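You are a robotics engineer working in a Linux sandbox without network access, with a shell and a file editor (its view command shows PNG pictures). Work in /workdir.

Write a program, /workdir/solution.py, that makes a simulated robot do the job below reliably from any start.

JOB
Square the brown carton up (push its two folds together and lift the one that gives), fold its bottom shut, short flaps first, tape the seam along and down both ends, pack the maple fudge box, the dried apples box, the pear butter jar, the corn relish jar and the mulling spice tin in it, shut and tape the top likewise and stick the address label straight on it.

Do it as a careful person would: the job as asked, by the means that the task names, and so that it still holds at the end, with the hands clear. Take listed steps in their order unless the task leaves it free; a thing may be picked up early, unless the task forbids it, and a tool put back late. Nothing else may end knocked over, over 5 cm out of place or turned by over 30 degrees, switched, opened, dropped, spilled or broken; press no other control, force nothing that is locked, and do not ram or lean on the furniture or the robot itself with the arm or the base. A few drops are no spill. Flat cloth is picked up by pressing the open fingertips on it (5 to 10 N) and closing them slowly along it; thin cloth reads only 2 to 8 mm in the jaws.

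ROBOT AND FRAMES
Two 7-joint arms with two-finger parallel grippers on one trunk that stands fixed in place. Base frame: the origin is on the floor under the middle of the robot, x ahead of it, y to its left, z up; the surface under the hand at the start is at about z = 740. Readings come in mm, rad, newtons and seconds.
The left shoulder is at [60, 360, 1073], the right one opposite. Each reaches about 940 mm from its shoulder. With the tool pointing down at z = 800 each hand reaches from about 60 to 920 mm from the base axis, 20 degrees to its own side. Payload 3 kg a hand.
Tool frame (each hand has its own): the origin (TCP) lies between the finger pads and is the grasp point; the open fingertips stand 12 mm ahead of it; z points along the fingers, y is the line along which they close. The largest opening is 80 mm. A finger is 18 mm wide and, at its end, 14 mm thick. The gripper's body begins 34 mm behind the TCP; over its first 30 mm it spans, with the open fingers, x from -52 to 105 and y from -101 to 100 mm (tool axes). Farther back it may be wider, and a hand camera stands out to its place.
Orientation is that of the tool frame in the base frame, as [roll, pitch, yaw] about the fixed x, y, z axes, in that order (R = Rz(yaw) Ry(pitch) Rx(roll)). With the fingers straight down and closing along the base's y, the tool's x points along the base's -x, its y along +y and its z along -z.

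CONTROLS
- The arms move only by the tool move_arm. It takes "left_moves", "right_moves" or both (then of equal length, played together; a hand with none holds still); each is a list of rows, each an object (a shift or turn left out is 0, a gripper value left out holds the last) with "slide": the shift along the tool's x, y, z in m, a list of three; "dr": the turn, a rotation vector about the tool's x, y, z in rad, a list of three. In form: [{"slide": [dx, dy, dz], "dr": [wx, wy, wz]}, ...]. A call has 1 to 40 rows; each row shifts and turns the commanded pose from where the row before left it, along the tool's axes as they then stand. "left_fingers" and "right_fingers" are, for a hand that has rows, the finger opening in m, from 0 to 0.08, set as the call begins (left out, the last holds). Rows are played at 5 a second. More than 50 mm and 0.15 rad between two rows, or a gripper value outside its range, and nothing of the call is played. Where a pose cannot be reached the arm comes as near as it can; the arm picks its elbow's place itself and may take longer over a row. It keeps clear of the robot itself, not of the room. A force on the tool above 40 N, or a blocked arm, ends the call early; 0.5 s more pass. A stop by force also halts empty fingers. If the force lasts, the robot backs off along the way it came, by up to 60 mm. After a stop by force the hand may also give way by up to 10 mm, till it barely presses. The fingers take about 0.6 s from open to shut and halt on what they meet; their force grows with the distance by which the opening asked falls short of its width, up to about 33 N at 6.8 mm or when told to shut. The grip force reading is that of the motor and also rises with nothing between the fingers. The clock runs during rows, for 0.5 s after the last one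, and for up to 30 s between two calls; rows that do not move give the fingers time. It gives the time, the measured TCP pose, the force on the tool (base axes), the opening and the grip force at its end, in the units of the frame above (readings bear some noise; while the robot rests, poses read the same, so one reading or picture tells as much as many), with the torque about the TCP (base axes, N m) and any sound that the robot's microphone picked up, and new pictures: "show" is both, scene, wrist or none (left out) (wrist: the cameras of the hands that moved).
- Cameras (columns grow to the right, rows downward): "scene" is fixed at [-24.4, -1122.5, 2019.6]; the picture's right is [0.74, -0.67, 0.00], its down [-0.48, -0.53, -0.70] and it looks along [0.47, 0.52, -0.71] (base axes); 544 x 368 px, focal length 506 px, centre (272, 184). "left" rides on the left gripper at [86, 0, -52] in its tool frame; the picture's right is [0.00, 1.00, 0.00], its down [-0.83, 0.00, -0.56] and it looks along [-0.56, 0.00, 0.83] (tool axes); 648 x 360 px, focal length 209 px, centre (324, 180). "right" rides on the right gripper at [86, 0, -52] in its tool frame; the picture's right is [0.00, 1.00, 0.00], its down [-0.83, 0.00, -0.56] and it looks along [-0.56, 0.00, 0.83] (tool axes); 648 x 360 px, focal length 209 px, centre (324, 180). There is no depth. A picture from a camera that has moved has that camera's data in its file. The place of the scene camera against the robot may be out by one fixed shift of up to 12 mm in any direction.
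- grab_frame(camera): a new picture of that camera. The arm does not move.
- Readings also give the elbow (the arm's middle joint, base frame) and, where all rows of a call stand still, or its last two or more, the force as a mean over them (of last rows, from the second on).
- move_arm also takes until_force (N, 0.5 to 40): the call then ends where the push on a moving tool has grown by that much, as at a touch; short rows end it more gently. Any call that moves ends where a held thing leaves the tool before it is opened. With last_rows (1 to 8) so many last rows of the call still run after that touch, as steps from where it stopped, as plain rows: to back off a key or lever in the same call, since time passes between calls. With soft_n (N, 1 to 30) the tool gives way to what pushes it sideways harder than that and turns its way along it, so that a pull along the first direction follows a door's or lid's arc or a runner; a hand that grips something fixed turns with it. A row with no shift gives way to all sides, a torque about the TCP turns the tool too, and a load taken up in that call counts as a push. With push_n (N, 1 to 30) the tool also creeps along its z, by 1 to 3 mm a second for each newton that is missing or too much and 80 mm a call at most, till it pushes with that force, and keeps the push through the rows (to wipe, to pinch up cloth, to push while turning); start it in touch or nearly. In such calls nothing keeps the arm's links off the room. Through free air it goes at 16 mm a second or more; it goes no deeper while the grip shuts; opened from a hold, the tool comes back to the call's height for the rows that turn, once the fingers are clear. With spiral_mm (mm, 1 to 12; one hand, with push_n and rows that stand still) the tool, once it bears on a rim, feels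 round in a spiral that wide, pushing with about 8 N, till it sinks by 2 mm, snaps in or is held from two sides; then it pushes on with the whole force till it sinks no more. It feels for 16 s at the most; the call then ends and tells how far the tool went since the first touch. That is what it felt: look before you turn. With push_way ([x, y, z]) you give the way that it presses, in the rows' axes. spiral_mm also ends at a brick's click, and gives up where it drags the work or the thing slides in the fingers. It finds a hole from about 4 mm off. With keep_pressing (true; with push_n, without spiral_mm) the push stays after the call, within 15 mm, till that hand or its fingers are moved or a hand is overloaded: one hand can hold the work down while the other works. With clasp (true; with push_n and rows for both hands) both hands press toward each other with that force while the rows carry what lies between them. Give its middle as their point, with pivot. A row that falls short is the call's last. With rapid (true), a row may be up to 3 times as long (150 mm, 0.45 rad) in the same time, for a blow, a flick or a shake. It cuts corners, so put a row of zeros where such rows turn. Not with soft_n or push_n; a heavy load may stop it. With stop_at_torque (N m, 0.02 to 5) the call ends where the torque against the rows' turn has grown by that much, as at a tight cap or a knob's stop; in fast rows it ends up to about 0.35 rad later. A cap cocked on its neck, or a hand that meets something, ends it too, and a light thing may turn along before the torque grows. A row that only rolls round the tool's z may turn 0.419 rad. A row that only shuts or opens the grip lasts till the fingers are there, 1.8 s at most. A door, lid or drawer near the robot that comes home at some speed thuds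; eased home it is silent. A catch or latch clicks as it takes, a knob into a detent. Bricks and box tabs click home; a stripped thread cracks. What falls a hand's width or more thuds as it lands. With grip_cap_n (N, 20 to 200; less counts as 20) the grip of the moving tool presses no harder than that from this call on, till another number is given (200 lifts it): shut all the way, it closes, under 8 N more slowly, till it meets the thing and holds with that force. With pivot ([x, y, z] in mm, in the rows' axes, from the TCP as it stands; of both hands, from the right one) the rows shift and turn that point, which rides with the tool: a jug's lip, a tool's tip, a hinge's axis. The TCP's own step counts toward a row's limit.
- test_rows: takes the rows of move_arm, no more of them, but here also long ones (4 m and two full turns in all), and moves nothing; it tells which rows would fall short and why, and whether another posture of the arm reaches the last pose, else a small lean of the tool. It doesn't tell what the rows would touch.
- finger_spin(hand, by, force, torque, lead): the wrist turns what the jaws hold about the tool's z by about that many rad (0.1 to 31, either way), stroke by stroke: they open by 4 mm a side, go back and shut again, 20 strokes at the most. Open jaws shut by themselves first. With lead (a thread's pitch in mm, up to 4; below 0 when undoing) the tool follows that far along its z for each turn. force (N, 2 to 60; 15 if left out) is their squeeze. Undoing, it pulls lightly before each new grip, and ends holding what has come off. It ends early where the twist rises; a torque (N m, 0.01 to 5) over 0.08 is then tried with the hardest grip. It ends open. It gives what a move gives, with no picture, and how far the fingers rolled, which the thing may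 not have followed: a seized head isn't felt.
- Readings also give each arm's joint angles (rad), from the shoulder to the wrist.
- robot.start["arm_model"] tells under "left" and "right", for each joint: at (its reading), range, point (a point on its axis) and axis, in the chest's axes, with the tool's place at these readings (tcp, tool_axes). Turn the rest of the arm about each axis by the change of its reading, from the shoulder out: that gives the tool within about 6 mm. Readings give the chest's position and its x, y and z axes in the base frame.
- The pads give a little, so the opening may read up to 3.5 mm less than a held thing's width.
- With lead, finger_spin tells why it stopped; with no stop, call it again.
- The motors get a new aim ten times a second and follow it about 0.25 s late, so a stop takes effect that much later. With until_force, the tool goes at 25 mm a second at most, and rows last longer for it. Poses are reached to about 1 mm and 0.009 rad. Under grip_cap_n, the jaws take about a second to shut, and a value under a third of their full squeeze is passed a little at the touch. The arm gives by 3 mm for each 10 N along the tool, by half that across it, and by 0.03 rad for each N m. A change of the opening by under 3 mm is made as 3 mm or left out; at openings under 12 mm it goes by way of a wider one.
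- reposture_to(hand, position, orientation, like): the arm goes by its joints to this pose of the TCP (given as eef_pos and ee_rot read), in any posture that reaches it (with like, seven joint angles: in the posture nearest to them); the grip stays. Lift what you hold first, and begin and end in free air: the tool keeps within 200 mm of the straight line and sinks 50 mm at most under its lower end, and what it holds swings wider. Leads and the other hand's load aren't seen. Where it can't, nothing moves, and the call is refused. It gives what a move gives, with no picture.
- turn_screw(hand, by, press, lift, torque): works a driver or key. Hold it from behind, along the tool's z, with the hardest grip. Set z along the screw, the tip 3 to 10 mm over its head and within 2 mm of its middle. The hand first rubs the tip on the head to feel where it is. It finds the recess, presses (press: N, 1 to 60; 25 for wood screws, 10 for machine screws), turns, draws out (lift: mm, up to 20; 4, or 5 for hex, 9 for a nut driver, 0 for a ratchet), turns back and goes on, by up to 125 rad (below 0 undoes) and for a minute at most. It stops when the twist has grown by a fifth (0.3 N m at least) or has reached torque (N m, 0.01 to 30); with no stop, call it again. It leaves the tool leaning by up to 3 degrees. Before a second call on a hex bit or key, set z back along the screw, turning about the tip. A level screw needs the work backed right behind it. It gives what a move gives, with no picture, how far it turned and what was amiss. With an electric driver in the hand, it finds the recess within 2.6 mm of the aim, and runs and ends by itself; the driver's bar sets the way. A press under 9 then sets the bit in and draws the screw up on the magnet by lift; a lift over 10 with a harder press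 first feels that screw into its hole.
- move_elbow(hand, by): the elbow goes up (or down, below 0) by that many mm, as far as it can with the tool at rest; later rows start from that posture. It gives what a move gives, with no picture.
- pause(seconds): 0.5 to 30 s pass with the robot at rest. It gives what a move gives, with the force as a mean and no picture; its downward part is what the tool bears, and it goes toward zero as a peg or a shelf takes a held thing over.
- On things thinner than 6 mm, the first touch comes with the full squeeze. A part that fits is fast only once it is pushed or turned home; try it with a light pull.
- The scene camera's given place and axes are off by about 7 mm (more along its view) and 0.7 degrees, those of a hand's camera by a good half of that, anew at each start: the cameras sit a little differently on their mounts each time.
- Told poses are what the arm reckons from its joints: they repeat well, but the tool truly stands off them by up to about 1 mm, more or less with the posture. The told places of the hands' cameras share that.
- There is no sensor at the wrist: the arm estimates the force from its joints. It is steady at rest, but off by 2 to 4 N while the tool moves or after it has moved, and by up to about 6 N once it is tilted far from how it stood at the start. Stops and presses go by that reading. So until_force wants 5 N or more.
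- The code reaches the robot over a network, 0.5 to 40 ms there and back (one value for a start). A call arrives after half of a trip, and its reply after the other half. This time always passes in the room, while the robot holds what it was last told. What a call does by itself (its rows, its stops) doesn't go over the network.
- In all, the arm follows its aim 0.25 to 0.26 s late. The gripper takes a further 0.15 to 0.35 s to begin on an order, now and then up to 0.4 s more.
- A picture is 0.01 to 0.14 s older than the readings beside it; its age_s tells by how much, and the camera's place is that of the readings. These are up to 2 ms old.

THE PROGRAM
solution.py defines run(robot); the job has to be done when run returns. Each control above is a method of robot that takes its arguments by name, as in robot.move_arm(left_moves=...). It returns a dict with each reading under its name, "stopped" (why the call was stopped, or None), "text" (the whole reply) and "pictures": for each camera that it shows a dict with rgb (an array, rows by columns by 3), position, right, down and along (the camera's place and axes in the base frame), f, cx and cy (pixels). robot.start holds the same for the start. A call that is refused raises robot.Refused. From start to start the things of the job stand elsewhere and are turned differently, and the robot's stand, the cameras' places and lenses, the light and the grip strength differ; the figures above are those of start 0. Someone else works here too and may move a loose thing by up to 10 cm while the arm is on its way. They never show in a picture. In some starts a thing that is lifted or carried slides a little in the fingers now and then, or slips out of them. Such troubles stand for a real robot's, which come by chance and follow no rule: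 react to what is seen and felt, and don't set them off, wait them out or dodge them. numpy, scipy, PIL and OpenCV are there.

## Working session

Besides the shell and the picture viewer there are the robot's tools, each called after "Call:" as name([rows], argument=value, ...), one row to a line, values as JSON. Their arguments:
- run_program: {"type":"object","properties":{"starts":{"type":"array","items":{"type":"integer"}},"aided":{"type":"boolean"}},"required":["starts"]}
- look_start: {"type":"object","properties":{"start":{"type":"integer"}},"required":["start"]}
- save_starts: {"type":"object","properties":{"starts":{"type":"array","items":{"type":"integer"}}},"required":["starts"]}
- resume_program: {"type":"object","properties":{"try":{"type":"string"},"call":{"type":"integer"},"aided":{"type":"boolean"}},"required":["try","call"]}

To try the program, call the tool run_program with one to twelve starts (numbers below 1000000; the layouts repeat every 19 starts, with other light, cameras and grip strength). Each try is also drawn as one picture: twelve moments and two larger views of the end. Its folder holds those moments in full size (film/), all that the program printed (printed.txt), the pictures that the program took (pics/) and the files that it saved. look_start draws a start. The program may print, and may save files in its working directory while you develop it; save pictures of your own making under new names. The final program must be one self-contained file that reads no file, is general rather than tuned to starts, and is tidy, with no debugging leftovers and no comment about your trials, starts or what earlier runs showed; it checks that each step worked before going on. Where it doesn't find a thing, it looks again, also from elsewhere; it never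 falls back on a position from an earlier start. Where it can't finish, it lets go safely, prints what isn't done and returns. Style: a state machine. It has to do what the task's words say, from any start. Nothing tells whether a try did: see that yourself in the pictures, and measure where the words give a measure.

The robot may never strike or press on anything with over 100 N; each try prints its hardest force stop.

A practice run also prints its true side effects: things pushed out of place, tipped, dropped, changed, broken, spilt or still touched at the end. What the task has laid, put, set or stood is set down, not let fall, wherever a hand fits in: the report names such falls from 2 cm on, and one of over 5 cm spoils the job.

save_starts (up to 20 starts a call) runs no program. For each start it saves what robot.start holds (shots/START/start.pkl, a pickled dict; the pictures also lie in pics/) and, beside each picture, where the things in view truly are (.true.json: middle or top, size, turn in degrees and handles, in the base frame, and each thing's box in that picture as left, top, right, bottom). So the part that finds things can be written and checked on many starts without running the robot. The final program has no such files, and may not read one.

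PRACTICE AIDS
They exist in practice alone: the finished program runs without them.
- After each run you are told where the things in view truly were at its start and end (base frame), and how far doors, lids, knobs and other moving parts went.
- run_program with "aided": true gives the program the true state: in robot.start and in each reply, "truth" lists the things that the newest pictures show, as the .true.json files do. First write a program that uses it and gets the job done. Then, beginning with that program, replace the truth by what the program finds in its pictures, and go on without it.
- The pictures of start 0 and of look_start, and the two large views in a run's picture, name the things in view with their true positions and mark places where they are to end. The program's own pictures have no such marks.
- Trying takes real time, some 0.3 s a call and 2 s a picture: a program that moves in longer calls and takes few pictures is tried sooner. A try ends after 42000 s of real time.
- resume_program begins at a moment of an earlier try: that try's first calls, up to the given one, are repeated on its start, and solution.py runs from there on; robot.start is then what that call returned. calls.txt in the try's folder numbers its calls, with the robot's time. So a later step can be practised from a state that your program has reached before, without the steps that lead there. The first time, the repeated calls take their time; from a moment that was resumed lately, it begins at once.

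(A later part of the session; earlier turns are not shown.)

```bash
cd /workdir; sed -n 1,520p src/70_job.py
```

```text
# ---------------------------------------------------------------- the job

ENDS = {LEFT: NEAR_END, RIGHT: FAR_END}
SIDES = {LEFT: LEFT_SIDE, RIGHT: RIGHT_SIDE}
STEPS = ("square the carton up", "fold the bottom shut", "tape the bottom", "pack the goods",
         "fold the top shut", "tape the top", "stick the label on")
PATIENCE = 5
LABEL_Y = -28.0
# How the hands come down beside the carton to clasp it: height, dip and gap.
CLASP_WAY = ((250, 55, 70), (190, 35, 45), (134, 20, 20), (104, 16, 12))
# Where the roller is (x, height, lean) when the left camera looks at the gun.
GUN_SHOWN = (-70, 38, -10)
# How far the tape goes down the far end, and the roller's x when it touches an end.
LEG, ROLLER_OUT = 52.0, HALF_LONG + BOARD + ROLLER_RADIUS


def nip(frame, along, height, pitch=40.0):
    """The pose with the fingertips at the edge of a sheet that runs along the x of a frame."""
    s, c = sin_cos(pitch)
    return tips_at(frame.at(along, 0, height), axes(frame.R[:, 0] * c - EZ * s, frame.R[:, 1]))


def clasp(frame, height, rolled, dip, gap):
    """The poses of two hands whose fingertips are a gap away from the long walls."""
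    across = frame.R[:, 1]
    reach = HALF_WIDE + BOARD + gap + 9 * abs(sin_cos(dip)[0])
    return {hand: tips_at(frame.at(0, side * reach, height),
                          turn(across, -rolled) @ down(yaw_of(-side * across), 90 - dip))
            for hand, side in ((LEFT, -1), (RIGHT, 1))}


class Job(Skills):
    """The state machine: each state does one step, checks it and gives the name of the next."""

    def __init__(self, robot):
        super().__init__(robot)
        self.state = self.resume = "survey"
        self.troubles = collections.Counter()
        self.visits = collections.Counter()
        self.done = set()
        self.shots, self.tools = [], []

    def step(self):
        """Runs one state. After a mishap the job goes on at the state that resume names."""
        state = self.state
        self.visits[state] += 1
        if state != "recover":
            self.resume = state
        try:
            require(self.visits[state] <= 30, "the step does not come to an end")
            self.state = getattr(self, state)()
        except (Trouble, self.body.robot.Refused) as trouble:
            print("%s: %s" % (state.replace("_", " "), trouble))
            self.troubles[state] += 1
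            self.state = "recover" if self.troubles[state] <= PATIENCE else "give_up"

    def recover(self):
        """Gets the hands free and looks where everything is now, from other places if it has to."""
        self.let_go()
        if self.layout:
            self.look_round([STATIONS[(k - self.troubles["recover"]) % len(STATIONS)] for k in range(3)])
        return self.resume

    def give_up(self):
        with contextlib.suppress(Trouble, self.body.robot.Refused):
            self.let_go()
        return "report"

    def report(self):
        missing = [step for step in STEPS if step not in self.done]
        print("Not done: " + "; ".join(missing) if missing else "The parcel is done.")

    # ---- making room

    def survey(self):
        """Looks at the table, from one more place each time, and plans where the work is done."""
        seen = len(self.shots) // 2
        for station in STATIONS[seen:max(3, seen + 1)]:
            self.shots += self.visit(station)
            self.tools += [(self.body.pose(hand), self.body.width(hand)) for hand in HANDS]
        require(self.eyes.calibrate(self.shots, self.tools), "the cameras do not see the finger pads")
        views = [self.eyes.develop(shot) for shot in self.shots]
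        front, left = find_table_edges(views)
        area = front, 950, -500, left
        label, flat = find_label(views, area), find_flat_carton(views, area)
        gun = find_gun(views, (front, 950, -900, -300))
        require(label and flat and gun, "the label, the carton or the tape gun is not in sight")
        taken, goods = feeder_solids(label) + gun_solids(gun), the_goods()
        for good in goods:
            _, good.frame = find_good(views, good.shape, area, taken)
            require(good.frame, "the %s is not in sight" % good.name)
            taken += good.solids()
        self.layout = Layout(self.body, (front, left), label, gun, flat, goods)
        self.shots = []
        return "clear"

    def clear(self):
        """Moves one good out of the way, till all stand where they can be packed from."""
        goods = [good for good in self.layout.goods if not self.layout.is_ready(good)]
        if not goods:
            return "drag"
        self.make_ready(sorted(goods, key=lambda good: -good.frame.p[1]))
        return "clear"

    def drag(self):
        """Draws the flat carton to where its near flaps stand out over the table's edge."""
        layout, body = self.layout, self.body

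        def palm(frame, height):
            return tips_at(frame.at(110, 0, height), down(frame.yaw + 90))

        self.stand_by(LEFT)
        top = 2 * HALF_WIDE * sin_cos(self.opened)[0]
        self.travel({RIGHT: palm(layout.flat, top + 155)}, fingers={RIGHT: 80})
        self.see_lying(self.eyes.look(RIGHT), [self.opened], 110)
        off = layout.flat_site.inv() @ layout.flat
        if abs(off.p[0]) < 12 and abs(off.p[1]) < 5 and abs(off.yaw) < 3:
            return "square" if self.opened < 14 else "stand"
        body.go(RIGHT, palm(layout.flat, top + 67))
        if self.see_lying(self.eyes.look(RIGHT), [self.opened], 110):
            require(body.go(RIGHT, palm(layout.flat, 22), step=10, until_force=20), "the fingers met something")
            body.go(RIGHT, palm(layout.flat, 5), step=4)
            path = drag_path(layout.flat, layout.flat_site, layout.obstacles())
            body.go(RIGHT, *(palm(frame, 5) for frame in path), step=12, swing=3)
            layout.flat = layout.flat_site
            body.go(RIGHT, palm(layout.flat, top + 45), step=15)
            if self.opened > 8:
                body.go(RIGHT, palm(layout.flat, top + 155))
                self.see_lying(self.eyes.look(RIGHT), np.arange(2, self.opened + 5, 8), 60)
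        return "drag"

    # ---- squaring up

    def at_fold(self, hand, x, height, tilt=0.0):
        """The pose with the fingertips against a fold of the lying carton."""
        flat = self.layout.flat
        return tips_at(flat.at(x, 0, height), down(flat.yaw + (180 if hand == RIGHT else 0), tilt), edge=-9)

    def lifting_fold(self, opened, inward=0.0, under=22.0):
        """The pose that has the right fold raised by an angle, the fingertips some way under it."""
        s, c = sin_cos(opened)
        radius = np.interp(opened, (80, 100), (150, 140))
        lower = np.interp(opened, (75, 100), (under, -3))
        return self.at_fold(RIGHT, HALF_LONG - inward + radius * c + BOARD * s, radius * s - lower)

    def square(self):
        """Pushes the two folds together and lifts the right one, which gives."""
        body = self.body

        def push(keys, **options):
            return body.follow({LEFT: [self.at_fold(LEFT, *left) for left, _ in keys],
                                RIGHT: [self.at_fold(RIGHT, *right) for _, right in keys]}, **options)

        def arc(angles):
            tilts = [min(28, angle / 2) for angle in angles]
            inward = np.interp(angles, (18, 30, 45), (12, 7, 5))
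            body.follow({LEFT: [self.at_fold(LEFT, -110, 1 + 9 * tilt / 28, tilt) for tilt in tilts],
                         RIGHT: [self.lifting_fold(*key, 7) for key in zip(angles, inward)]}, step=12, swing=4)

        self.resume = "clear"
        self.travel({LEFT: self.at_fold(LEFT, -122, 70), RIGHT: self.at_fold(RIGHT, 272, 70)},
                    fingers=dict.fromkeys(HANDS, 60))
        if not self.see_lying(self.eyes.look(*HANDS), [self.opened], 110):
            return "drag"
        require(push([((-122, 70), (272, 70)), ((-120, 6), (270, 6))], step=10, until_force=12),
                "the fingers met something beside the carton")
        push([((-112, 3, -1), (260, 2, 2)), ((-108, -2, -1), (254, 2, 2)), ((-108, -2, -1), (224, 2, 2))], step=2)
        require(body.force(RIGHT) @ self.layout.flat.R[:, 0] > 12, "the folds are not between the hands")
        push([((-108, 0.3 * tilt - 2, tilt), (224, height, -tilt)) for height, tilt in
              ((2, 0), (6, 0), (10, 1), (15, 2), (20, 3), (25, 4), (30, 6), (40, 9))], step=2, swing=1)
        arc(np.arange(21, 76, 3))
        arc(np.arange(72, 23, -3))
        push([((-125, 12, 10), (262, 58, 0)), ((-135, 140, 0), (280, 140, 0))], step=15)
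        self.see_lying(self.eyes.look(*HANDS), np.arange(2, 50, 6))
        require(self.opened > 14, "the carton has not opened")
        return "stand"

    def stand(self):
        """Holds the carton by a flap, bends it past square so that it stays open, and stands it up."""
        layout, body = self.layout, self.body

        def pinch(inside):
            flat = layout.flat
            return Pose(flat.at(35, inside - LONG_HINGE - FLAP, 2), axes(flat.R[:, 1], -flat.R[:, 0]))

        self.resume = "clear"
        self.travel({LEFT: self.at_fold(LEFT, -135, 160), RIGHT: self.at_fold(RIGHT, 280, 140)})
        body.go(LEFT, pinch(-60).raised(900), pinch(-45), opening=28)
        body.settle(LEFT)
        self.see_lying(self.eyes.look(*HANDS), self.opened + np.array([-4, 0, 4]))
        require(pinch(10 + TIP).p[0] < layout.front - 2, "the flap does not stand out over the table's edge")
        self.pinch_flap(LEFT, pinch(-25), pinch(10))
        outward = layout.flat.R[:, 0]
        first = self.lifting_fold(self.opened).moved(outward * 15)
        body.go(RIGHT, first.moved(outward * 15 + EZ * 60), first, step=20, opening=60)
        body.go(RIGHT, *map(self.lifting_fold, np.linspace(self.opened, 135, 22)), step=15)
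        body.wait(8)
        body.go(RIGHT, *map(self.lifting_fold, range(130, 59, -5)), step=15)
        body.go(RIGHT, body.aim[RIGHT].moved(outward * 50), body.aim[RIGHT].moved(outward * 130 + EZ * 80))
        self.see_lying(self.eyes.look(RIGHT), np.arange(20, 105, 6))
        require(self.opened > 60, "the carton does not stay open")
        self.stand_by(RIGHT)

        grip, hinge = body.aim[LEFT], -outward
        body.shift(LEFT, EZ * 80, step=12)
        body.go(LEFT, *(Pose(grip.p + shift, turn(hinge, angle) @ grip.R)
                        for shift, angle in (((16, 30, 208), 45), ((36, 50, 288), 90))), step=15, swing=4)
        site = layout.first_site

        def hanging(height, lean):
            s, c = sin_cos(self.opened)
            return Pose(site.at(HALF_WIDE * c - 42, HALF_WIDE * s + 3, height), turn(site.R[:, 0], lean) @ down(FIRST_YAW + 178))

        body.go(LEFT, hanging(285, 3), step=15, swing=5)
        require(body.width(LEFT) > 2, "the carton has slipped out")
        self.carton, self.resume = Carton(site, self.opened), "bottom_short"
        body.go(LEFT, hanging(258, 3), hanging(251, 0), step=4, until_force=8)
        body.grip(LEFT, 30)
        body.go(LEFT, hanging(330, 0))
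        return "bottom_short"

    # ---- shutting

    def bottom_short(self):
        """Holds the carton by a long flap and pushes a short flap down, which also brings the carton square."""
        carton, body, site = self.carton, self.body, self.layout.first_site
        self.watch(dict.fromkeys(ENDS.values(), (-10, 90)), range(-4, 5))
        hand = next((hand for hand in (RIGHT, LEFT) if carton.upper[ENDS[hand]] < 38), None)
        if hand is None:
            require(abs(carton.skew - 90) < 8, "the carton is not square")
            self.done.add("square the carton up")
            return "turn"
        if not within(carton.frame, site, 55, 10):
            self.carry_by_flap(RIGHT_SIDE, site)
            return "bottom_short"
        holder, end, side, sign = other_hand(hand), ENDS[hand], SIDES[hand], 1 if hand == RIGHT else -1

        def pinch(radius):
            point = carton.squared(side).on_flap(side, carton.upper[side], radius, 35 * sign, face=0)
            return Pose(point, down(carton.inward(side) - 90))

        def pushing(model, inside, height, tilt=55):
            point = model.on_flap(end, 0, height, face=0) + heading(model.inward(end)) * inside
            return tips_at(point + model.frame.R[:, 1] * 6 * sign, down(model.inward(end), tilt), inset=8)

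        if self.approach({holder: pinch(110), hand: pushing(carton, -60, 110, 20)}, {holder: 40, hand: 50}):
            self.pinch_flap(holder, pinch(110), pinch(60))
            body.go(hand, pushing(carton, -60, 110, 20), pushing(carton, -45, 55), step=20)
            square = carton.squared(side)
            body.go(hand, *(pushing(square, *key) for key in ((-10, 50), (10, 45), (26, 38))), step=6)
            for height in (24, 0):
                body.wait(4)
                if not body.go(hand, pushing(square, 26, height), step=5, until_force=16):
                    break
            body.go(hand, pushing(square, 24, 40), pushing(square, -30, 70), pushing(square, -60, 130, 20), step=20)
            carton.frame, carton.skew, carton.upper[end] = square.frame, 87, 55
            body.grip(holder, 40)
        return "bottom_short"

    def turn(self):
        """Takes the carton to where it is taped."""
        if within(self.carton.frame, self.layout.tape_site, 12, 3):
            return "long_flaps"
        self.carry_by_flap(RIGHT_SIDE, self.layout.tape_site)
        return "turn"

    def long_flaps(self):
        """Folds the long flaps over the short ones, and leaves the left hand on them."""
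        carton, body = self.carton, self.body

        def over_short_flaps(height):
            return self.on_top(LEFT_SIDE, 0, -42, height)

        def right_flap(keys):
            return [self.on_flap(RIGHT_SIDE, *key, -28, 9 if key[0] > -40 else None) for key in keys]

        def left_flap(keys):
            return [self.on_flap(LEFT_SIDE, *key, 20) for key in keys]

        def hook(angle, radius):
            finger = carton.frame.R[:, 1] * (40 + np.clip(angle / 3, 0, 4))
            return tips_at(carton.on_flap(LEFT_SIDE, angle, radius, 62) + finger,
                           down(carton.inward(NEAR_END), 28), edge=9)

        if not self.approach({LEFT: over_short_flaps(110), RIGHT: right_flap([(-50, 170, 40)])[0]},
                             {LEFT: 80, RIGHT: 70}):
            return "long_flaps"
        if carton.upper[RIGHT_SIDE] < -15:
            keys = [(-95, 120, 55), (-98, 58, 60), (-75, 56, 62), (-50, 58, 68), (-25, 54, 74), (0, 62, 78)]
        else:
            keys = [(-30, 100, 65), (-22, 72, 78), (0, 68, 78)]
        keys += [(15, 62, 78), (30, 57, 78), (45, 53, 78), (62, 49, 82), (78, 45, 86), (94, 42, 89)]
        body.go(RIGHT, *right_flap(keys[:2]), step=30)
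        if carton.upper[LEFT_SIDE] < 20:
            body.go(LEFT, over_short_flaps(110), over_short_flaps(55), step=30)
            body.go(LEFT, over_short_flaps(-7), step=8)
        body.go(RIGHT, *right_flap(keys[2:]), step=6)
        body.go(LEFT, over_short_flaps(120), step=20)
        if carton.upper[LEFT_SIDE] < -15:
            body.go(LEFT, *left_flap([(-40, 170, 20), (-95, 120, 50), (-98, 58, 55)]), step=30)
            body.go(LEFT, *left_flap([(angle, 56, 55) for angle in (-75, -50, -25, 0, 25)] + [(50, 52, 55)]), step=8)
            body.go(LEFT, *left_flap([(0, 80, 50), (-10, 130, 30)]), step=30)
        body.go(LEFT, hook(-8, 125), hook(-20, 66), step=30)
        body.go(LEFT, *(hook(*key) for key in ((0, 64), (20, 60), (45, 52), (70, 44), (92, 40))), step=6)
        across = carton.frame.R[:, 1]
        body.go(RIGHT, *(body.aim[RIGHT].moved(EZ * 8 + across * out) for out in (3, 73)), step=30)
        body.shift(LEFT, EZ * -7, step=4)
        carton.upper = list(SHUT)
        if not within(carton.frame, self.layout.tape_site, 20, 5):
            body.shift(RIGHT, across * 130)
            self.draw_along(LEFT, self.layout.tape_site)
        body.travel({RIGHT: self.watch_pose(RIGHT)}, TABLE + carton.top + 100, fingers={RIGHT: 80})
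        self.see_carton(self.eyes.look(*HANDS), dict.fromkeys(SIDES.values(), (-30, 93)))
        require(min(carton.upper) > 60, "a long flap is not down")
        carton.upper = list(SHUT)
        self.done.add("fold the %s shut" % carton.upper_end)
        self.stand_by(RIGHT)
        return "fetch_gun"

    # ---- taping

    def fetch_gun(self):
        """Lifts the tape gun, after towing it nearer if it lies out of reach."""
        self.resume = "long_flaps"
        self.look_at_gun()
        if not self.hand_reaches(self.layout.gun @ GUN_GRIP):
            self.tow_gun(self.gun_place())
        elif self.lift_gun():
            return "hang_gun"
        return "fetch_gun"

    def hang_gun(self):
        """Turns the roller downward, and undoes the gun's droop by laying its side against the carton."""
        body = self.body
        self.resume = "long_flaps"
        body.go(RIGHT, GUN_READY @ self.gun_grip, step=15, swing=4)
        self.swing_gun(self.gun_beside(65))
        self.hanging_joints = body.joints(RIGHT)
        body.go(RIGHT, self.gun_beside(-2), step=5)
        body.go(RIGHT, self.gun_beside(15), self.gun_beside(15).moved(EZ * 65), step=15)
        return "start_tape"

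    def start_tape(self):
        """Rolls the tape up the far end, listening whether it comes off the roll, and over the edge."""
        carton, body, pressed = self.carton, self.body, 7 - ROLLER_OUT
        self.resume = "long_flaps"
        self.roll(GUN_SHOWN, step=20)
        self.see_gun_hanging(self.eyes.look(LEFT))
        width = body.width(RIGHT)
        lean = next((lean for lean in range(-56, -30, 4) if body.can_go(
            RIGHT, self.roller_pose(-140, 30, lean), self.roller_pose(-140, -LEG, lean - 1))), -30)
        self.roll((-138, 30, lean), (-138, -LEG, lean), step=15)
        self.roll((-134, -LEG, lean))
        touch = self.bear_on((-130, -LEG), lean, (1, 0), SIDE_GIVE)
        self.roll((touch + 7, -LEG, lean), step=2)
        self.gun_grip = self.gun_grip.moved(-EX * (touch + ROLLER_OUT) / sin_cos(lean)[0])
        self.roll((pressed, -8, lean))
        if not body.heard("rip"):
            self.roll((-134, -8, lean), (-134, 30, lean), GUN_SHOWN, step=10)
            require(self.visits["start_tape"] % 3, "the tape does not come off the roll")
            return "start_tape"
        clear = ROLLER_RADIUS + TWIST_SAG * max(0, body.width(RIGHT) - width)
        self.roll((pressed, clear, lean), (-104, clear + 4, 0.6 * lean), (-100, 17, -10))
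        depth = ROLLER_RADIUS + USUAL_DEPTH - self.bear_on((-100, 13), -10, (0, -1), END_GIVE)
        slid = USUAL_DEPTH - self.roll_pressing([(x, ROLLER_RADIUS, -10, 90) for x in (-96, -86, -60)], depth)
        self.gun_grip = self.gun_grip.moved(-EX * slid)
        carton.frame = carton.frame @ Pose(-EX * slid * sin_cos(lean)[0])
        return "run_tape"

    def run_tape(self):
        """Runs the tape along the seam and down the near end, and cuts it."""
        body, top = self.body, ROLLER_RADIUS
        seam, across, _ = self.carton.frame.R.T
        self.resume = "long_flaps"
        depth = self.roll_pressing([(x, top, -10, 90) for x in (-30, -4)], USUAL_DEPTH)

        body.shift(LEFT, EZ * 35 + seam * 20, step=8)
        body.settle(LEFT)
        body.shift(LEFT, seam * 20 - across * 140, opening=20)
        body.go(LEFT, *(self.on_top(LEFT_SIDE, 30, *key, 55) for key in ((-110, 40), (-62, 12))), step=30)
        body.go(LEFT, self.on_top(LEFT_SIDE, 30, -62, -9, 55), step=4)

        stretch = [(x, top, lean, 90) for x, lean in ((18, -5), (38, 0), (63, 8), (83, 14), (98, 20))]
        depth = self.roll_pressing(stretch, depth)
        self.roll((112, top - depth, 30), (123, 2, 45), (125, -6, 65), (125, -8, 86))
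        near = self.bear_on((121, -8), 86, (-1, 0), END_GIVE)
        stretch = [(near, height, 86, 180) for height in (-12, -22, -38, -56)]
        near += USUAL_DEPTH - self.roll_pressing(stretch, USUAL_DEPTH)
        self.roll((near - 6, -56, 52))
        for lean in (44, 39, 35, 31, 27):
            self.roll((near - 6 + (44 - lean) * 0.3, -56, lean), swing=2)
            if body.heard("snap"):
                return "stow_gun"
        raise Trouble("the tape has not been cut")

    def stow_gun(self):
        """Brings the tape gun back to its place."""
        layout = self.layout
        if self.gun_grip:
            self.return_gun()
        self.look_at_gun()
        if within(layout.gun, layout.gun_home, 20, 6):
            self.gun_stowed = True
            return "check_tape"
        if within(layout.gun, layout.gun_home, 150, 40) or not self.hand_reaches(layout.gun @ GUN_GRIP):
            self.tow_gun(layout.gun_home)
        else:
            self.lift_gun()
        return "stow_gun"

    def check_tape(self):
        """Takes the hand off the flaps, and looks whether the tape covers the seam and reaches down both ends."""
        carton, step = self.carton, "tape the " + self.carton.upper_end
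        self.body.go(LEFT, self.body.aim[LEFT].ahead(-30), step=8)
        self.stand_by(*HANDS)
        seam, *ends = carton.tape_shown(self.watch())
        self.visits[step] += 1
        if seam > 0.85 and min(ends) > 0.6:
            self.done.add(step)
        elif self.visits[step] < 3:
            print("A stretch of tape is missing.")
            return "long_flaps"
        return "label" if carton.lower == SHUT else "flip"

    # ---- packing

    def swivel(self):
        """Pushes the carton's far end round, so that the left hand reaches its side."""
        carton, body = self.carton, self.body

        def pushing(frame, height, dip, gap):
            return clasp(frame @ Pose(-EX * 45), height, 0, dip, gap)[RIGHT]

        self.stand_by(LEFT)
        if self.approach({RIGHT: pushing(carton.frame, *CLASP_WAY[0])}, {RIGHT: 80}):
            body.go(RIGHT, *(pushing(carton.frame, *key) for key in CLASP_WAY), step=15)
            frames = [carton.frame.swung(carton.frame.at(140, 0, 0), EZ, angle) for angle in (0, 5, 10, 15)]
            body.go(RIGHT, *(pushing(frame, *CLASP_WAY[-1][:2], 0) for frame in frames), step=4)
            carton.frame = frames[-1]
            body.go(RIGHT, *(pushing(carton.frame, *key) for key in CLASP_WAY[::-1]), step=15)
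            self.watch()
        return "flip"

    def flip(self):
        """Takes the carton between the fingertips of both hands and rolls it over."""
        carton, body = self.carton, self.body
        (low, dip, _), squeeze = CLASP_WAY[-1], -4.0
        high = carton.top - BOARD / 2 - low

        def way_down():
            return [clasp(carton.frame, height, 0, *key) for height, *key in CLASP_WAY]

        left = [poses[LEFT] for poses in way_down()]
        if not all(body.reaches(LEFT, pose, 15) for pose in (left[0].raised(self.free_height), *left)):
            return "swivel"
        if not self.approach(way_down()[0], dict.fromkeys(HANDS, 80)):
            return "flip"
        start, goal = carton.frame, self.layout.pack_site
        body.together(way_down()[1:], step=15)
        body.settle(*HANDS)
        body.together([clasp(start, low, 0, dip, squeeze)], step=4)
        body.together([clasp(start, low + 40, 0, dip, squeeze)], step=6)
        body.together([clasp(start.toward(goal, min(1, rolled / 60)),
                             np.interp(rolled, (0, 40, 100, 180), (low + 40, 190, 180, high + 40)),
                             rolled, np.interp(rolled, (0, 90), (dip, -dip)), squeeze)
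                       for rolled in range(10, 181, 10)], step=12, swing=4)
        body.together([clasp(goal, high, 180, -dip, squeeze)], step=6)
        body.together([clasp(goal, high, 180, -dip, 10)], step=4)
        carton.frame, carton.skew, carton.upper, carton.lower = goal, 180 - carton.skew, list(STRAIGHT), SHUT
        self.resume = "fold_out"
        body.together([clasp(goal, 150, 180, -25, 50), clasp(goal, 300, 180, -55, 110)])
        self.stand_by(*HANDS)
        self.watch(skews=range(-2, 3))
        return "fold_out"

    def fold_out(self):
        """Bends the long flaps outward, so that a hand fits into the carton."""
        carton, body = self.carton, self.body

        def spreading(angle, radius):
            edge = np.interp(angle, (-100, -50), (-9, 9))
            return {hand: tips_at(carton.on_flap(side, angle, radius, face=-1), down(carton.inward(side), 15), edge)
                    for hand, side in SIDES.items()}

        if not self.approach(spreading(6, 115), dict.fromkeys(HANDS, 60)):
            return "fold_out"
        body.together([spreading(6, 115), spreading(8, 60)], step=15)
        body.together([spreading(*key) for key in ((0, 60), (-20, 58), (-45, 55), (-70, 52), (-90, 50),
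                                                   (-105, 48), (-120, 46), (-135, 45), (-155, 45))], step=6)
        body.together([spreading(*key) for key in ((-120, 50), (-90, 55), (-60, 70), (-50, 130))], step=10)
        carton.upper = [-78, 0, -78, 0]
        self.watch(dict.fromkeys(SIDES.values(), (-110, 10)))
        require(max(carton.upper[side] for side in SIDES.values()) < -62, "a long flap has not stayed out")
        return "pack"

    def pack(self):
        """Puts the next good into the carton."""
        carton, body = self.carton, self.body
        good = next((good for good in self.layout.goods if not good.packed), None)
        if good is None:
            self.done.add("pack the goods")
            return "top_short"
        if not within(carton.frame, self.layout.pack_site, 25, 8):
            self.carry_by_flap(FAR_END, self.layout.pack_site)
            return "pack"
        grasp = self.layout.packing_grasp(good, self.carton_room())
        if grasp is None:
            self.make_ready([good])
            return "pack"
        self.travel({RIGHT: self.beside()}, fingers={RIGHT: 80})
        if not self.take(LEFT, good, grasp):
            return "pack"
        x, y, pitch = SLOTS[good.name]
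        facing = FAR_END if x > 0 else NEAR_END
        lowest = 82 + abs(pitch) / 4
        entry = carton.on_flap(LEFT_SIDE, carton.upper[LEFT_SIDE], FLAP)[2] - TABLE + 12 + good.shape.height

        def carried(x, y, height):
```

```bash
cd /workdir; sed -n 520,643p src/70_job.py; cat src/60_skills.py
```

```text
        def carried(x, y, height):
            pose = grasp_pose(good, carton.frame @ Pose((x, y, 0)), grasp._replace(yaw=carton.inward(facing)))
            return pose.raised(TABLE + height)

        def over_slot(height):
            outward = np.interp(height, (lowest, lowest + 14), (0, 6)) if y < 0 else 0
            return carried(x, y - outward, height)

        from_x, from_y, _ = carton.frame.inv() @ good.frame.p
        body.shift(LEFT, EZ * 25, step=8)
        body.travel({LEFT: carried((from_x + x) / 2 if from_y < -150 else from_x, min(from_y, -150), entry)},
                    TABLE + entry, step=30)
        body.go(LEFT, carried(x, -135, entry), over_slot(entry), step=30)
        require(self.see_carton(self.eyes.look(*HANDS, hidden=self.load(LEFT))), "the carton has been moved")
        body.go(LEFT, over_slot(entry), step=20)
        body.settle(LEFT)
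        require(body.go(LEFT, over_slot(lowest + 26), step=5, until_force=8), "the %s does not go in" % good.name)
        body.go(LEFT, over_slot(lowest + 14), over_slot(lowest), step=3, until_force=15)
        self.release(LEFT, 4)
        good.packed = True
        body.go(LEFT, body.aim[LEFT].raised(TABLE + 125), step=10)
        body.go(LEFT, body.aim[LEFT].raised(self.free_height))
        return "pack"

    def top_short(self):
        """Folds both short flaps down at once from above, so far that they stay low."""
        carton, body = self.carton, self.body

        def pushing(angle, radius):
            return {LEFT: self.on_flap(NEAR_END, angle, radius, 28),
                    RIGHT: self.on_flap(FAR_END, angle, radius, np.interp(angle, (-15, 20), (-4, 4)))}

        self.watch(dict.fromkeys(SIDES.values(), (-110, -40)))
        if not self.approach(pushing(-10, 115), dict.fromkeys(HANDS, 50)):
            return "top_short"
        body.together([pushing(-10, 115), pushing(-14, 60)], step=15)
        body.together([pushing(*key) for key in ((0, 58), (20, 56), (45, 50), (70, 42), (90, 34),
                                                 (105, 30), (120, 30))], step=6)
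        body.together([pushing(*key) for key in ((90, 28), (40, 40), (-10, 80), (-15, 130))], step=15)
        carton.upper[FAR_END] = carton.upper[NEAR_END] = 55
        self.watch(dict.fromkeys(ENDS.values(), (0, 90)))
        require(min(carton.upper[end] for end in ENDS.values()) > 35, "a short flap has not stayed down")
        return "long_flaps"

    # ---- the label

    def label(self):
        """Peels the label off its feeder and lays it on the carton, along the seam."""
        layout, carton, body = self.layout, self.carton, self.body
        lane = [part for key in ((-8, LABEL_HIGH + 18), (11, LABEL_HIGH))
                for part in hand_solids(20, nip(layout.label, *key))]
        if clearance(lane, self.carton_room()) < 10:
            return "shift_carton"
        self.travel({LEFT: nip(layout.label, -50, LABEL_HIGH + 90, 45), RIGHT: self.beside()},
                    fingers={LEFT: 80, RIGHT: 80})
        if not self.see_label(self.eyes.look(*HANDS)):
            return "label"
        sheet = layout.label.moved(EZ * LABEL_HIGH)
        body.go(LEFT, nip(sheet, -20, 45), step=20, opening=20)
        body.go(LEFT, nip(sheet, -8, 18), nip(sheet, 11, 0), step=5)
        body.grip(LEFT, 0)
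        peeled = [nip(sheet, 23 + run - (11 + run) / 2, (11 + run) * 0.866) for run in (30, 60, 95)]
        body.go(LEFT, *peeled, nip(sheet, 40, 130), step=4)
        self.see_carton(self.eyes.look(RIGHT))
        place = carton.frame @ level(LABEL_LONG / 2, LABEL_Y, carton.top, 180)
        body.go(LEFT, nip(sheet, 40, 160), nip(place, 42, 120), step=20, swing=4)
        body.settle(LEFT)
        body.go(LEFT, *(nip(place, *key) for key in ((42, 70), (38, 60), (28, 45), (20, 28), (15, 18))), step=4)
        body.grip(LEFT, 8)
        self.resume = "wipe"
        body.go(LEFT, nip(place, -10, 20), step=4)
        body.go(LEFT, nip(place, -40, 60), step=8)
        body.go(LEFT, self.on_top(NEAR_END, 70, LABEL_Y, 70, 30))
        return "wipe"

    def shift_carton(self):
        """Draws the shut carton out of the way of the hand that takes the label."""
        carton, body, layout = self.carton, self.body, self.layout
        lane = hand_solids(20, nip(layout.label, -8, LABEL_HIGH + 18))
        sites = [level(layout.front + 110, y, TABLE, 180) for y in range(-100, -400, -15)]
        self.stand_by(LEFT)
        if self.approach({RIGHT: self.on_top(NEAR_END, 0, 0, 70)}, {RIGHT: 80}):
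            body.go(RIGHT, self.on_top(NEAR_END, 0, 0, 8), step=20)
            body.go(RIGHT, self.on_top(NEAR_END, 0, 0, -6), step=4)
            self.draw_along(RIGHT, max(sites, key=lambda site: clearance(lane, carton.solids(site), 35.0)))
            body.shift(RIGHT, EZ * 65, step=15)
            self.watch()
        return "label"

    def wipe(self):
        """Holds the carton, presses the label down from its middle to both ends, and checks how it lies."""
        carton, body = self.carton, self.body

        def finger(x, height):
            return self.on_top(NEAR_END, x, LABEL_Y, height, 30)

        def holding(height):
            return self.on_top(RIGHT_SIDE, 0, 66, height, 65)

        body.travel({LEFT: finger(0, 30), RIGHT: holding(15)}, TABLE + carton.top + 80, fingers={LEFT: 0, RIGHT: 60})
        body.go(RIGHT, holding(-6), step=4)
        for opening in (0, 26, 48):
            body.grip(LEFT, opening)
            for end in (-1, 1):
                body.go(LEFT, finger(0, 8), finger(0, -3), finger(end * 60, -3), step=5)
                body.go(LEFT, finger(end * 60, 14), finger(0, 14), step=20)
        body.together([{LEFT: finger(0, 80), RIGHT: holding(60)}], step=15)
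        sheet = carton.find_label(self.watch())
        self.resume = "label"
        require(sheet, "the label is not on the carton")
        if abs(sheet.yaw) > 5:
            print("The label is %.0f degrees askew." % abs(sheet.yaw))
        self.done.add("stick the label on")
        return "finish"

    def finish(self):
        self.stand_by(*HANDS)
        return "report"


def run(robot):
    job = Job(robot)
    while job.state:
        job.step()


# ---------------------------------------------------------------- skills

# Where the two hands look at the table from: x, y, z, yaw and tilt.
STATIONS = [((620, 150, 1010, 0, 0), (620, -380, 1010, 0, 0)),
            ((700, 130, 960, -80, -20), (700, -480, 960, -80, -20)),
            ((620, -20, 960, 60, 5), (700, -450, 960, 80, 5)),
            ((600, 270, 940, -25, 0), (670, -600, 950, 0, 0)),
            ((640, 140, 930, -10, 10), (700, -230, 950, 25, 10))]
# Where the gun is turned between lying and hanging, and how it is taken to be towed.
GUN_READY = level(600, -560, TABLE + 35, -10)
GUN_TOWS = [Pose((x, 0, 29.5), down(yaw, pitch))
            for x, yaw, pitch in ((20, 0, 0), (-30, 0, 25), (0, 180, 0), (0, 180, 25))]
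# How hard the roller presses (N), and how far it gives (mm a newton) in the line of the gun and across it.
ROLLER_PUSH, END_GIVE, SIDE_GIVE = 8.5, 0.32, 0.8
USUAL_DEPTH = ROLLER_PUSH * END_GIVE
# How far the roller sags for each mm by which the twisting gun pries the jaws open.
TWIST_SAG = 9.5


def other_hand(hand):
    return RIGHT if hand == LEFT else LEFT


def within(a, b, mm, degrees):
    distance, angle = a.gap(b)
    return distance <= mm and angle <= degrees


def require(condition, otherwise):
    if not condition:
        raise Trouble(otherwise)


class Skills:
    """What the robot knows of the table, and the moves that the steps of the job share."""

    def __init__(self, robot):
        self.body = Body(robot)
        self.eyes = Eyes(self.body)
        self.layout = self.carton = None
        self.opened = 2.0
        self.held = {}
        self.gun_grip, self.gun_stowed = None, True
        self.hanging_joints = REST_JOINTS
        self.idle = np.zeros(3)

    @property
    def free_height(self):
        """A height of the TCP at which a hand passes over everything."""
        return TABLE + (self.carton.top + FLAP + 45 if self.carton else 140 + 1.3 * self.opened)

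    def travel(self, poses, **options):
        self.body.travel(poses, self.free_height, **options)

    def stand_by(self, *hands):
        away = {hand: REST[hand] for hand in hands if not within(self.body.aim[hand], REST[hand], 15, 10)}
        if away:
            self.travel(away, fingers=dict.fromkeys(away, 80))
        for hand in away:
            self.body.rest(hand)

    def visit(self, station):
        """Takes both hands to a station and gives their shots."""
        poses = {hand: Pose((x, y, max(z, self.free_height)), down(yaw, tilt))
                 for hand, (x, y, z, yaw, tilt) in zip(HANDS, station)}
        self.travel(poses, fingers=dict.fromkeys(HANDS, 80))
        return [self.eyes.shoot(hand) for hand in HANDS]

    # ---- after a mishap

    def let_go(self):
        """Puts back what the hands still hold and takes them clear of everything."""
        body = self.body
        body.settle(*HANDS)
        for hand, (good, _) in list(self.held.items()):
            if not self.holds(hand):
                del self.held[hand]
                self.note_fall(good, body.pose(hand).raised(TABLE).p)
        if self.gun_grip and body.width(RIGHT) < 15:
            self.layout.gun, self.gun_grip = level(*self.held_gun.at(100, 0, 0)[:2], TABLE, 0), None
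        for hand in (RIGHT, LEFT):
            if hand in self.held:
                self.put_back(hand)
            elif hand == RIGHT and self.gun_grip:
                self.return_gun()
            elif body.width(hand) < 8:
                body.grip(hand, 25)
            clear = body.aim[hand].ahead(-30)
            with contextlib.suppress(Trouble):
                body.go(hand, clear, clear.raised(max(clear.p[2], self.free_height + 60)), step=20)
            body.rest(hand)

    def note_fall(self, good, point):
        """A good that has slipped out lies in the carton, or any way up near a point."""
        good.frame, good.fallen = level(*point, good.frame.yaw), True
        if self.carton and self.carton.lower == SHUT:
            x, y, _ = self.carton.frame.inv() @ point
            good.packed = abs(x) < HALF_LONG and abs(y) < HALF_WIDE - 10

    def look_round(self, stations):
        """Finds the carton and the goods anew."""
        views = [self.eyes.develop(shot) for station in stations for shot in self.visit(station)]
        if self.carton:
            self.see_carton(views)
            self.watch(dict.fromkeys(range(4), (-110, 93)))
        else:
            self.see_lying(views, np.arange(2, 100, 8), 110)
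        for view in views:
            view.cover(self.carton_room())
        for good in self.layout.goods:
            if not good.packed and (good.fallen or not self.see_good(good, views, 20)):
                good.fallen = True
                require(self.see_good(good, views, 500), "the %s is not in sight" % good.name)

    # ---- the goods

    def carton_room(self):
        return self.carton.solids(self.carton.frame) if self.carton else flat_solids(self.layout.flat)

    def see_good(self, good, views, reach):
        """Finds a good near where it last stood; tells whether it did."""
        area, taken = self.layout.around(good.frame, reach), self.layout.obstacles(but=good)
        shapes = [good.upright] + (good.upright.toppled() if good.fallen else [])
        _, frame, shape = max(((*find_good(views, shape, area, taken), shape) for shape in shapes),
                              key=lambda result: result[0])
        if frame:
            turned = 0 if shape.kind == "drum" else wrap(frame.yaw - good.frame.yaw, 180)
            good.shape, good.frame = shape, level(*frame.p, good.frame.yaw + turned)
        return frame is not None

    def come_over(self, hand, good, pose, opening):
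        """Hovers over a good; gives the pose corrected for where it is, or None if it was moved."""
        planned, shape = good.frame, good.shape
        self.travel({hand: pose.raised(pose.p[2] + 50)}, fingers={hand: opening})
        require(self.see_good(good, self.eyes.look(hand), 110), "the %s is not where it was" % good.name)
        stayed = good.shape == shape and within(good.frame, planned, 7, 7)
        return good.frame @ planned.inv() @ pose if stayed else None

    def take(self, hand, good, grasp):
        """Closes a hand on a good; tells whether it did."""
        pose = self.come_over(hand, good, grasp_pose(good, good.frame, grasp), good.shape.width + SPARE_OPENING)
        if pose is None:
            return False
        require(self.body.go(hand, pose.moved(EZ * 50), pose, step=10, until_force=12),
                "the fingers met something over the %s" % good.name)
        width = self.body.grip(hand, 0, grip_cap_n=20)
        if not -12 < width - good.shape.width < 4:
            self.body.grip(hand, good.shape.width + SPARE_OPENING)
            raise Trouble("the %s is not in the jaws" % good.name)
        self.held[hand] = good, pose
        return True

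    def holds(self, hand):
        good, _ = self.held[hand]
        return self.body.width(hand) > good.shape.width - 12

    def load(self, hand):
        """The solids of the good that a hand carries."""
        good, taken_at = self.held[hand]
        return good.solids(self.body.pose(hand) @ taken_at.inv() @ good.frame)

    def release(self, hand, spare):
        good, _ = self.held[hand]
        require(self.holds(hand), "the %s has slipped out" % good.name)
        self.body.grip(hand, good.shape.width + spare, grip_cap_n=200)
        del self.held[hand]

    def set_down(self, hand, pose):
        """Lowers the held good from above a pose till it stands, lets go and rises."""
        self.body.go(hand, pose.moved(EZ * 20), step=15)
        self.body.go(hand, pose.moved(-EZ * 2), step=3, until_force=7)
        self.release(hand, SPARE_OPENING)
        self.body.shift(hand, EZ * 65, step=15)

    def put_back(self, hand):
        _, taken_at = self.held[hand]
        self.travel({hand: taken_at.moved(EZ * 30)}, step=25)
        self.set_down(hand, taken_at)

    def park(self, good, hand, grasp, spot):
        if self.take(hand, good, grasp):
            start, goal = self.body.aim[hand], grasp_pose(good, spot, grasp._replace(yaw=spot.yaw, roll=0))
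            lift = carry_height(good, start, goal, self.layout.obstacles(but=good) + self.carton_room())
            self.body.shift(hand, EZ * 25, step=8)
            self.body.travel({hand: goal.moved(EZ * lift)}, start.p[2] + lift, step=25)
            self.set_down(hand, goal)
            good.frame = spot
            require(self.see_good(good, self.eyes.look(hand), 50), "the %s is not where it was put" % good.name)

    def draw_out(self, good, hand, pose, shift):
        pose = self.come_over(hand, good, pose, 0)
        if pose:
            self.body.go(hand, pose.moved(EZ * 35), pose.moved(EZ * 4), step=10, until_force=12)
            self.body.go(hand, pose.moved(-EZ * 3), pose.moved(shift - EZ * 3), step=4)
            self.body.shift(hand, EZ * 45, step=15)
            good.frame = good.frame.moved(shift / 2)
            require(self.see_good(good, self.eyes.look(hand), 80), "the %s is not where it was drawn" % good.name)

    def make_ready(self, goods):
        """Moves one of these goods toward a place from which it can be packed."""
        for plan, move in ((self.layout.parking_move, self.park), (self.layout.sliding_move, self.draw_out)):
            for good in goods:
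                how = plan(good, self.carton_room())
                if how:
                    self.stand_by(other_hand(how[0]))
                    return move(good, *how)
        raise Trouble("there is no way to move the %s" % goods[0].name)

    # ---- the carton

    def see_lying(self, views, angles, reach=30):
        """Finds the lying carton and how far it stands open; tells whether it has stayed where it was."""
        before = self.layout.flat
        frame, opened, score = find_lying_carton(views, before, angles, reach)
        require(score > 0.25, "the lying carton is not where it was")
        self.layout.flat, self.opened = frame, opened
        return within(frame, before, 8, 4)

    def see_carton(self, views, flaps=None, skews=(0,)):
        """Measures the standing carton; tells whether it has stayed where it was."""
        before, trial = self.carton.frame, copy.deepcopy(self.carton)
        require(trial.measure(views, 110, flaps or {}, skews) > 0.25, "the carton does not stand where it did")
        vars(self.carton).update(vars(trial))
        return within(self.carton.frame, before, 8, 4)

    def watch_pose(self, hand):
        """A pose from which a hand looks down at the carton over one of its corners."""
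        carton, side = self.carton, 1 if hand == RIGHT else -1
        height = max(carton.top + 130, self.free_height - TABLE)
        return Pose(carton.frame.at(-130 * side, 120 * side, height), down(carton.frame.yaw - 131 + 90 * side))

    def beside(self):
        """A pose from which the right hand looks at the carton and leaves the room over it free."""
        carton = self.carton
        return Pose(carton.frame.at(-30, 270, self.free_height - TABLE), down(carton.inward(RIGHT_SIDE), 15))

    def watch(self, flaps=None, skews=(0,)):
        """Measures the carton from two opposite corners, and gives the views."""
        self.travel({hand: self.watch_pose(hand) for hand in HANDS}, fingers=dict.fromkeys(HANDS, 80))
        views = self.eyes.look(*HANDS)
        self.see_carton(views, flaps, skews)
        return views

    def approach(self, hovers, fingers):
        """Brings hands to poses that go by the carton's place; tells whether it has stayed there."""
        self.travel(hovers, fingers=fingers)
        return self.see_carton(self.eyes.look(*HANDS))

    def on_flap(self, side, angle, radius, tilt, along=0.0, edge=None):
        """The pose with the fingertips on the outer face of an upper flap, were it at this angle."""
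        if edge is None:
            edge = np.interp(angle + tilt - 90, (-8, 8), (-9, 9))
        return tips_at(self.carton.on_flap(side, angle, radius, along), down(self.carton.inward(side), tilt), edge)

    def on_top(self, side, x, y, height, tilt=0.0):
        """The pose with the fingertips over the shut top, the hand leaning toward a side."""
        return tips_at(self.carton.over(x, y, height), down(self.carton.inward(side), tilt), edge=9 if tilt else 0)

    def pinch_flap(self, hand, *poses):
        require(self.body.go(hand, *poses, step=10, until_force=10), "the fingers met the flap's edge")
        require(2 < self.body.grip(hand, 0) < 6, "the flap is not in the jaws")

    def carry_by_flap(self, side, goal):
        """Pinches an upright flap with the right hand and takes the carton to a goal."""
        carton, body = self.carton, self.body

        def pinch(radius):
            angle = carton.upper[side]
            return Pose(carton.on_flap(side, angle, radius, face=0), down(carton.inward(side) + 90))

        self.stand_by(LEFT)
        if self.approach({RIGHT: pinch(110)}, {RIGHT: 40}):
            self.pinch_flap(RIGHT, pinch(110), pinch(60))
            start = body.aim[RIGHT]
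            end = goal @ carton.frame.inv() @ start
            body.go(RIGHT, start.moved(EZ * 3), end.moved(EZ * 3), end, step=10, swing=4)
            carton.frame = goal
            body.grip(RIGHT, 40)
            body.shift(RIGHT, EZ * 60, step=20)
            self.watch()

    def draw_along(self, hand, goal):
        """Draws the carton to a goal with a hand that presses on its top."""
        self.body.go(hand, goal @ self.carton.frame.inv() @ self.body.aim[hand], step=8, swing=3)
        self.carton.frame = goal

    def see_label(self, views):
        """Finds the label on its feeder; tells whether it has stayed where it was."""
        before = self.layout.label
        frame = find_label(views, self.layout.around(before @ Pose(EX * LABEL_LONG / 2), 110))
        require(frame, "the label is not on its feeder")
        self.layout.label = frame
        return within(frame, before, 8, 4)

    # ---- the tape gun

    @property
    def held_gun(self):
        return self.body.pose(RIGHT) @ self.gun_grip.inv()

    def hand_reaches(self, pose):
        return self.body.reaches(RIGHT, pose) and self.body.reaches(RIGHT, pose.raised(835))

    def see_gun(self, views):
        """Finds the gun near where it last lay; tells whether it has stayed there."""
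        before = self.layout.gun
        frame, score = fit(gun_solids(), before, views, 110, 15)
        if score < 0.5:
            frame = find_gun(views, self.layout.around(before, 300))
        require(frame, "the tape gun is not where it was")
        self.layout.gun, stayed = frame, within(frame, before, 8, 4)
        if self.gun_stowed and not stayed:
            self.layout.gun_home = frame
        return stayed

    def look_at_gun(self):
        """Looks at the gun from above, with the hand no farther out than it easily reaches."""
        shoulder = self.body.chain[RIGHT].points[1]
        way = (self.layout.gun.at(60, 0, 0) - shoulder) * (1, 1, 0)
        pose = Pose(shoulder + unit(way) * min(np.linalg.norm(way), 720), down(yaw_of(way), 10)).raised(930)
        self.body.travel({RIGHT: pose}, 835, fingers={RIGHT: 50})
        self.see_gun(self.eyes.look(RIGHT))

    def close_on_gun(self, grip, run_up=0.0):
        """Closes the right hand on the gun's handle; gives False if the gun was moved meanwhile."""
        body = self.body
        body.travel({RIGHT: (self.layout.gun @ grip).raised(835)}, 835, fingers={RIGHT: 50})
        if not self.see_gun(self.eyes.look(RIGHT)):
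            return False
        pose, self.gun_stowed = self.layout.gun @ grip, False
        first, last = (pose.moved(self.layout.gun.R[:, 0] * run_up * share) for share in (-1, 0.7))
        require(body.go(RIGHT, first.raised(835), first.moved(EZ * 8), step=10, until_force=12),
                "the fingers met the tape gun")
        body.go(RIGHT, first.moved(EZ * 2), last.moved(EZ * 2), last, step=3, opening=32)
        require(abs(body.grip(RIGHT, 0, grip_cap_n=200) - 22) < 3, "the tape gun is not in the jaws")
        return True

    def lift_gun(self):
        """Tells whether the right hand has lifted the gun."""
        if not self.close_on_gun(GUN_GRIP, run_up=8):
            return False
        self.gun_grip = GUN_GRIP
        self.body.shift(RIGHT, EZ * 22, step=5)
        return True

    def open_from_gun(self):
        self.body.grip(RIGHT, 50)
        self.body.go(RIGHT, self.body.aim[RIGHT].raised(835), step=20)

    def tow_gun(self, goal):
        """Takes the gun's handle with the fingertips and slides it over the table toward a goal."""
        start = self.layout.gun
        for share, grip in itertools.product((1, 0.5, 0.25), GUN_TOWS):
            end = start.toward(goal, share)
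            if self.hand_reaches(start @ grip) and self.hand_reaches(end @ grip):
                if self.close_on_gun(grip):
                    self.body.go(RIGHT, end @ grip, step=8, swing=3)
                    self.layout.gun = end
                    self.open_from_gun()
                return
        raise Trouble("the tape gun lies out of reach")

    def gun_place(self):
        """The place nearest to the gun's own at which the hand can take it up or lay it down."""
        way = unit((self.body.chain[RIGHT].points[1] - self.layout.gun_home.p) * (1, 1, 0))
        places = (self.layout.gun_home.moved(way * mm) for mm in range(0, 400, 8))
        return next((place for place in places if self.hand_reaches((place @ GUN_GRIP).moved(-way * 6))),
                    GUN_READY.raised(TABLE))

    def see_gun_hanging(self, views):
        """Finds how the gun has settled in the jaws: how far it droops and how far it has slid."""
        def settled(droop, slide):
            return GUN_GRIP.swung(GUN_GRIP.at(0, 0, -6), EY, -droop).moved(-EX * slide)

        def score(how, spread):
            return edge_score(gun_solids()[2:], self.body.pose(RIGHT) @ settled(*how).inv(), views, 4.0, (), spread)[0]

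        best = vec(0, 0)
        for spread, steps in ((2, (range(-6, 18), range(-3, 25, 3))), (0, (np.arange(-1, 1.1, 0.25), range(-2, 3)))):
            best = max((best + step for step in itertools.product(*steps)), key=lambda how: score(how, spread))
        self.gun_grip = settled(*best)
        return best, score(best, 0)

    def swing_gun(self, goal):
        """Turns the gun between lying and hanging, low over the table."""
        poses = [self.body.aim[RIGHT].toward(goal, share) for share in np.linspace(0.1, 1, 10)]
        lows = [min(part.corners[:, 2].min() for part in gun_solids(pose @ self.gun_grip.inv())) for pose in poses]
        self.body.go(RIGHT, *(pose.moved(EZ * max(0, TABLE + 35 - low)) for pose, low in zip(poses, lows)),
                     step=24, swing=4)

    def gun_beside(self, gap):
        """The pose that has the gun hanging beside the carton, a gap away from its right wall."""
        return self.roller_pose(-50, -22, 0).moved(self.carton.frame.R[:, 1] * (HALF_WIDE + BOARD + ROLLER[2] + gap))

    def return_gun(self):
        """Takes the gun off the carton and back the way it came, and lays it down."""
        body, place = self.body, self.gun_place()
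        if self.held_gun.R[2, 2] < 0.9:
            x, y, _ = self.carton.frame.inv() @ self.held_gun @ ROLLER
            if y < 100:
                away = 35 if x > HALF_LONG + 8 else -15 if x < -HALF_LONG else 0
                with contextlib.suppress(Trouble):
                    body.shift(RIGHT, self.carton.frame.R[:, 0] * away + EZ * 12, step=6)
                body.go(RIGHT, self.roller_pose(x + away, 30, 0), self.gun_beside(65).moved(EZ * 52),
                        self.gun_beside(65), step=20, swing=4)
                if np.abs(body.joints(RIGHT) - self.hanging_joints).max() > 0.2:
                    body.rest(RIGHT, body.aim[RIGHT], self.hanging_joints)
            try:
                self.swing_gun(GUN_READY @ self.gun_grip)
            except Trouble:
                require(body.width(RIGHT) > 15, "the tape gun has slipped out")
                body.rest(RIGHT, (GUN_READY @ self.gun_grip).moved(EZ * 100))
        pose = place @ self.gun_grip
        body.go(RIGHT, body.aim[RIGHT].raised(pose.p[2] + 35), pose.moved(EZ * 20), step=15, swing=4)
        body.settle(RIGHT)
        body.go(RIGHT, pose.moved(EZ * 10), pose, step=3, until_force=12)
        require(body.width(RIGHT) > 15, "the tape gun has slipped out")
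        self.layout.gun, self.gun_grip = place, None
        self.open_from_gun()

    def roller_pose(self, x, height, lean):
        """The pose that has the gun's roller at a point along the seam, the gun leaning forward."""
        seam = self.carton.frame.R[:, 0]
        s, c = sin_cos(lean)
        R = axes(np.cross(EZ, seam), -EZ * c - seam * s)
        return Pose(self.carton.over(x, 0, height) - R @ ROLLER, R) @ self.gun_grip

    def roll(self, *points, step=4.0, swing=3.0):
        """Moves the roller through points (x, height, lean); the gun turns about it."""
        roller = Pose(self.gun_grip.inv() @ ROLLER)
        keys = [self.body.aim[RIGHT] @ roller] + [self.roller_pose(*point) @ roller for point in points]
        poses = [a.toward(b, share) @ roller.inv() for a, b in zip(keys, keys[1:])
                 for share in np.linspace(0, 1, 2 + int(a.gap(b)[1] / 7))[1:]]
        self.body.go(RIGHT, *poses, step=step, swing=swing)

    def roller_push(self, way):
        """How hard the roller presses one way, given as (along the seam, up)."""
        return (self.carton.frame.R.T @ (self.idle - self.body.force(RIGHT)))[[0, 2]] @ way

    def bear_on(self, point, lean, way, give):
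        """Advances the roller from free air to a surface, and gives how far along the way that is."""
        point, way = vec(*point), vec(*way)
        self.body.settle(RIGHT)
        self.idle = self.body.force(RIGHT)
        for _ in range(12):
            self.roll((*point, lean), step=3)
            if self.roller_push(way) > 3:
                return (point @ way - give * self.roller_push(way)) * way.sum()
            point += way * 3
        raise Trouble("the roller does not meet the carton")

    def roll_pressing(self, keys, depth):
        """Rolls through keys (x, height, lean, facing), as much deeper as the push needs; gives that depth.

        At x and height the roller would just touch, and facing is the angle under the seam in which it presses.
        """
        for x, height, lean, facing in keys:
            s, c = sin_cos(facing)
            self.roll((x + c * depth, height - s * depth, lean), step=5)
            require(self.roller_push((s, c)) < ROLLER_PUSH, "the roller is caught")
            depth += 0.8 * END_GIVE * (ROLLER_PUSH - self.roller_push((c, -s)))
        return depth
```

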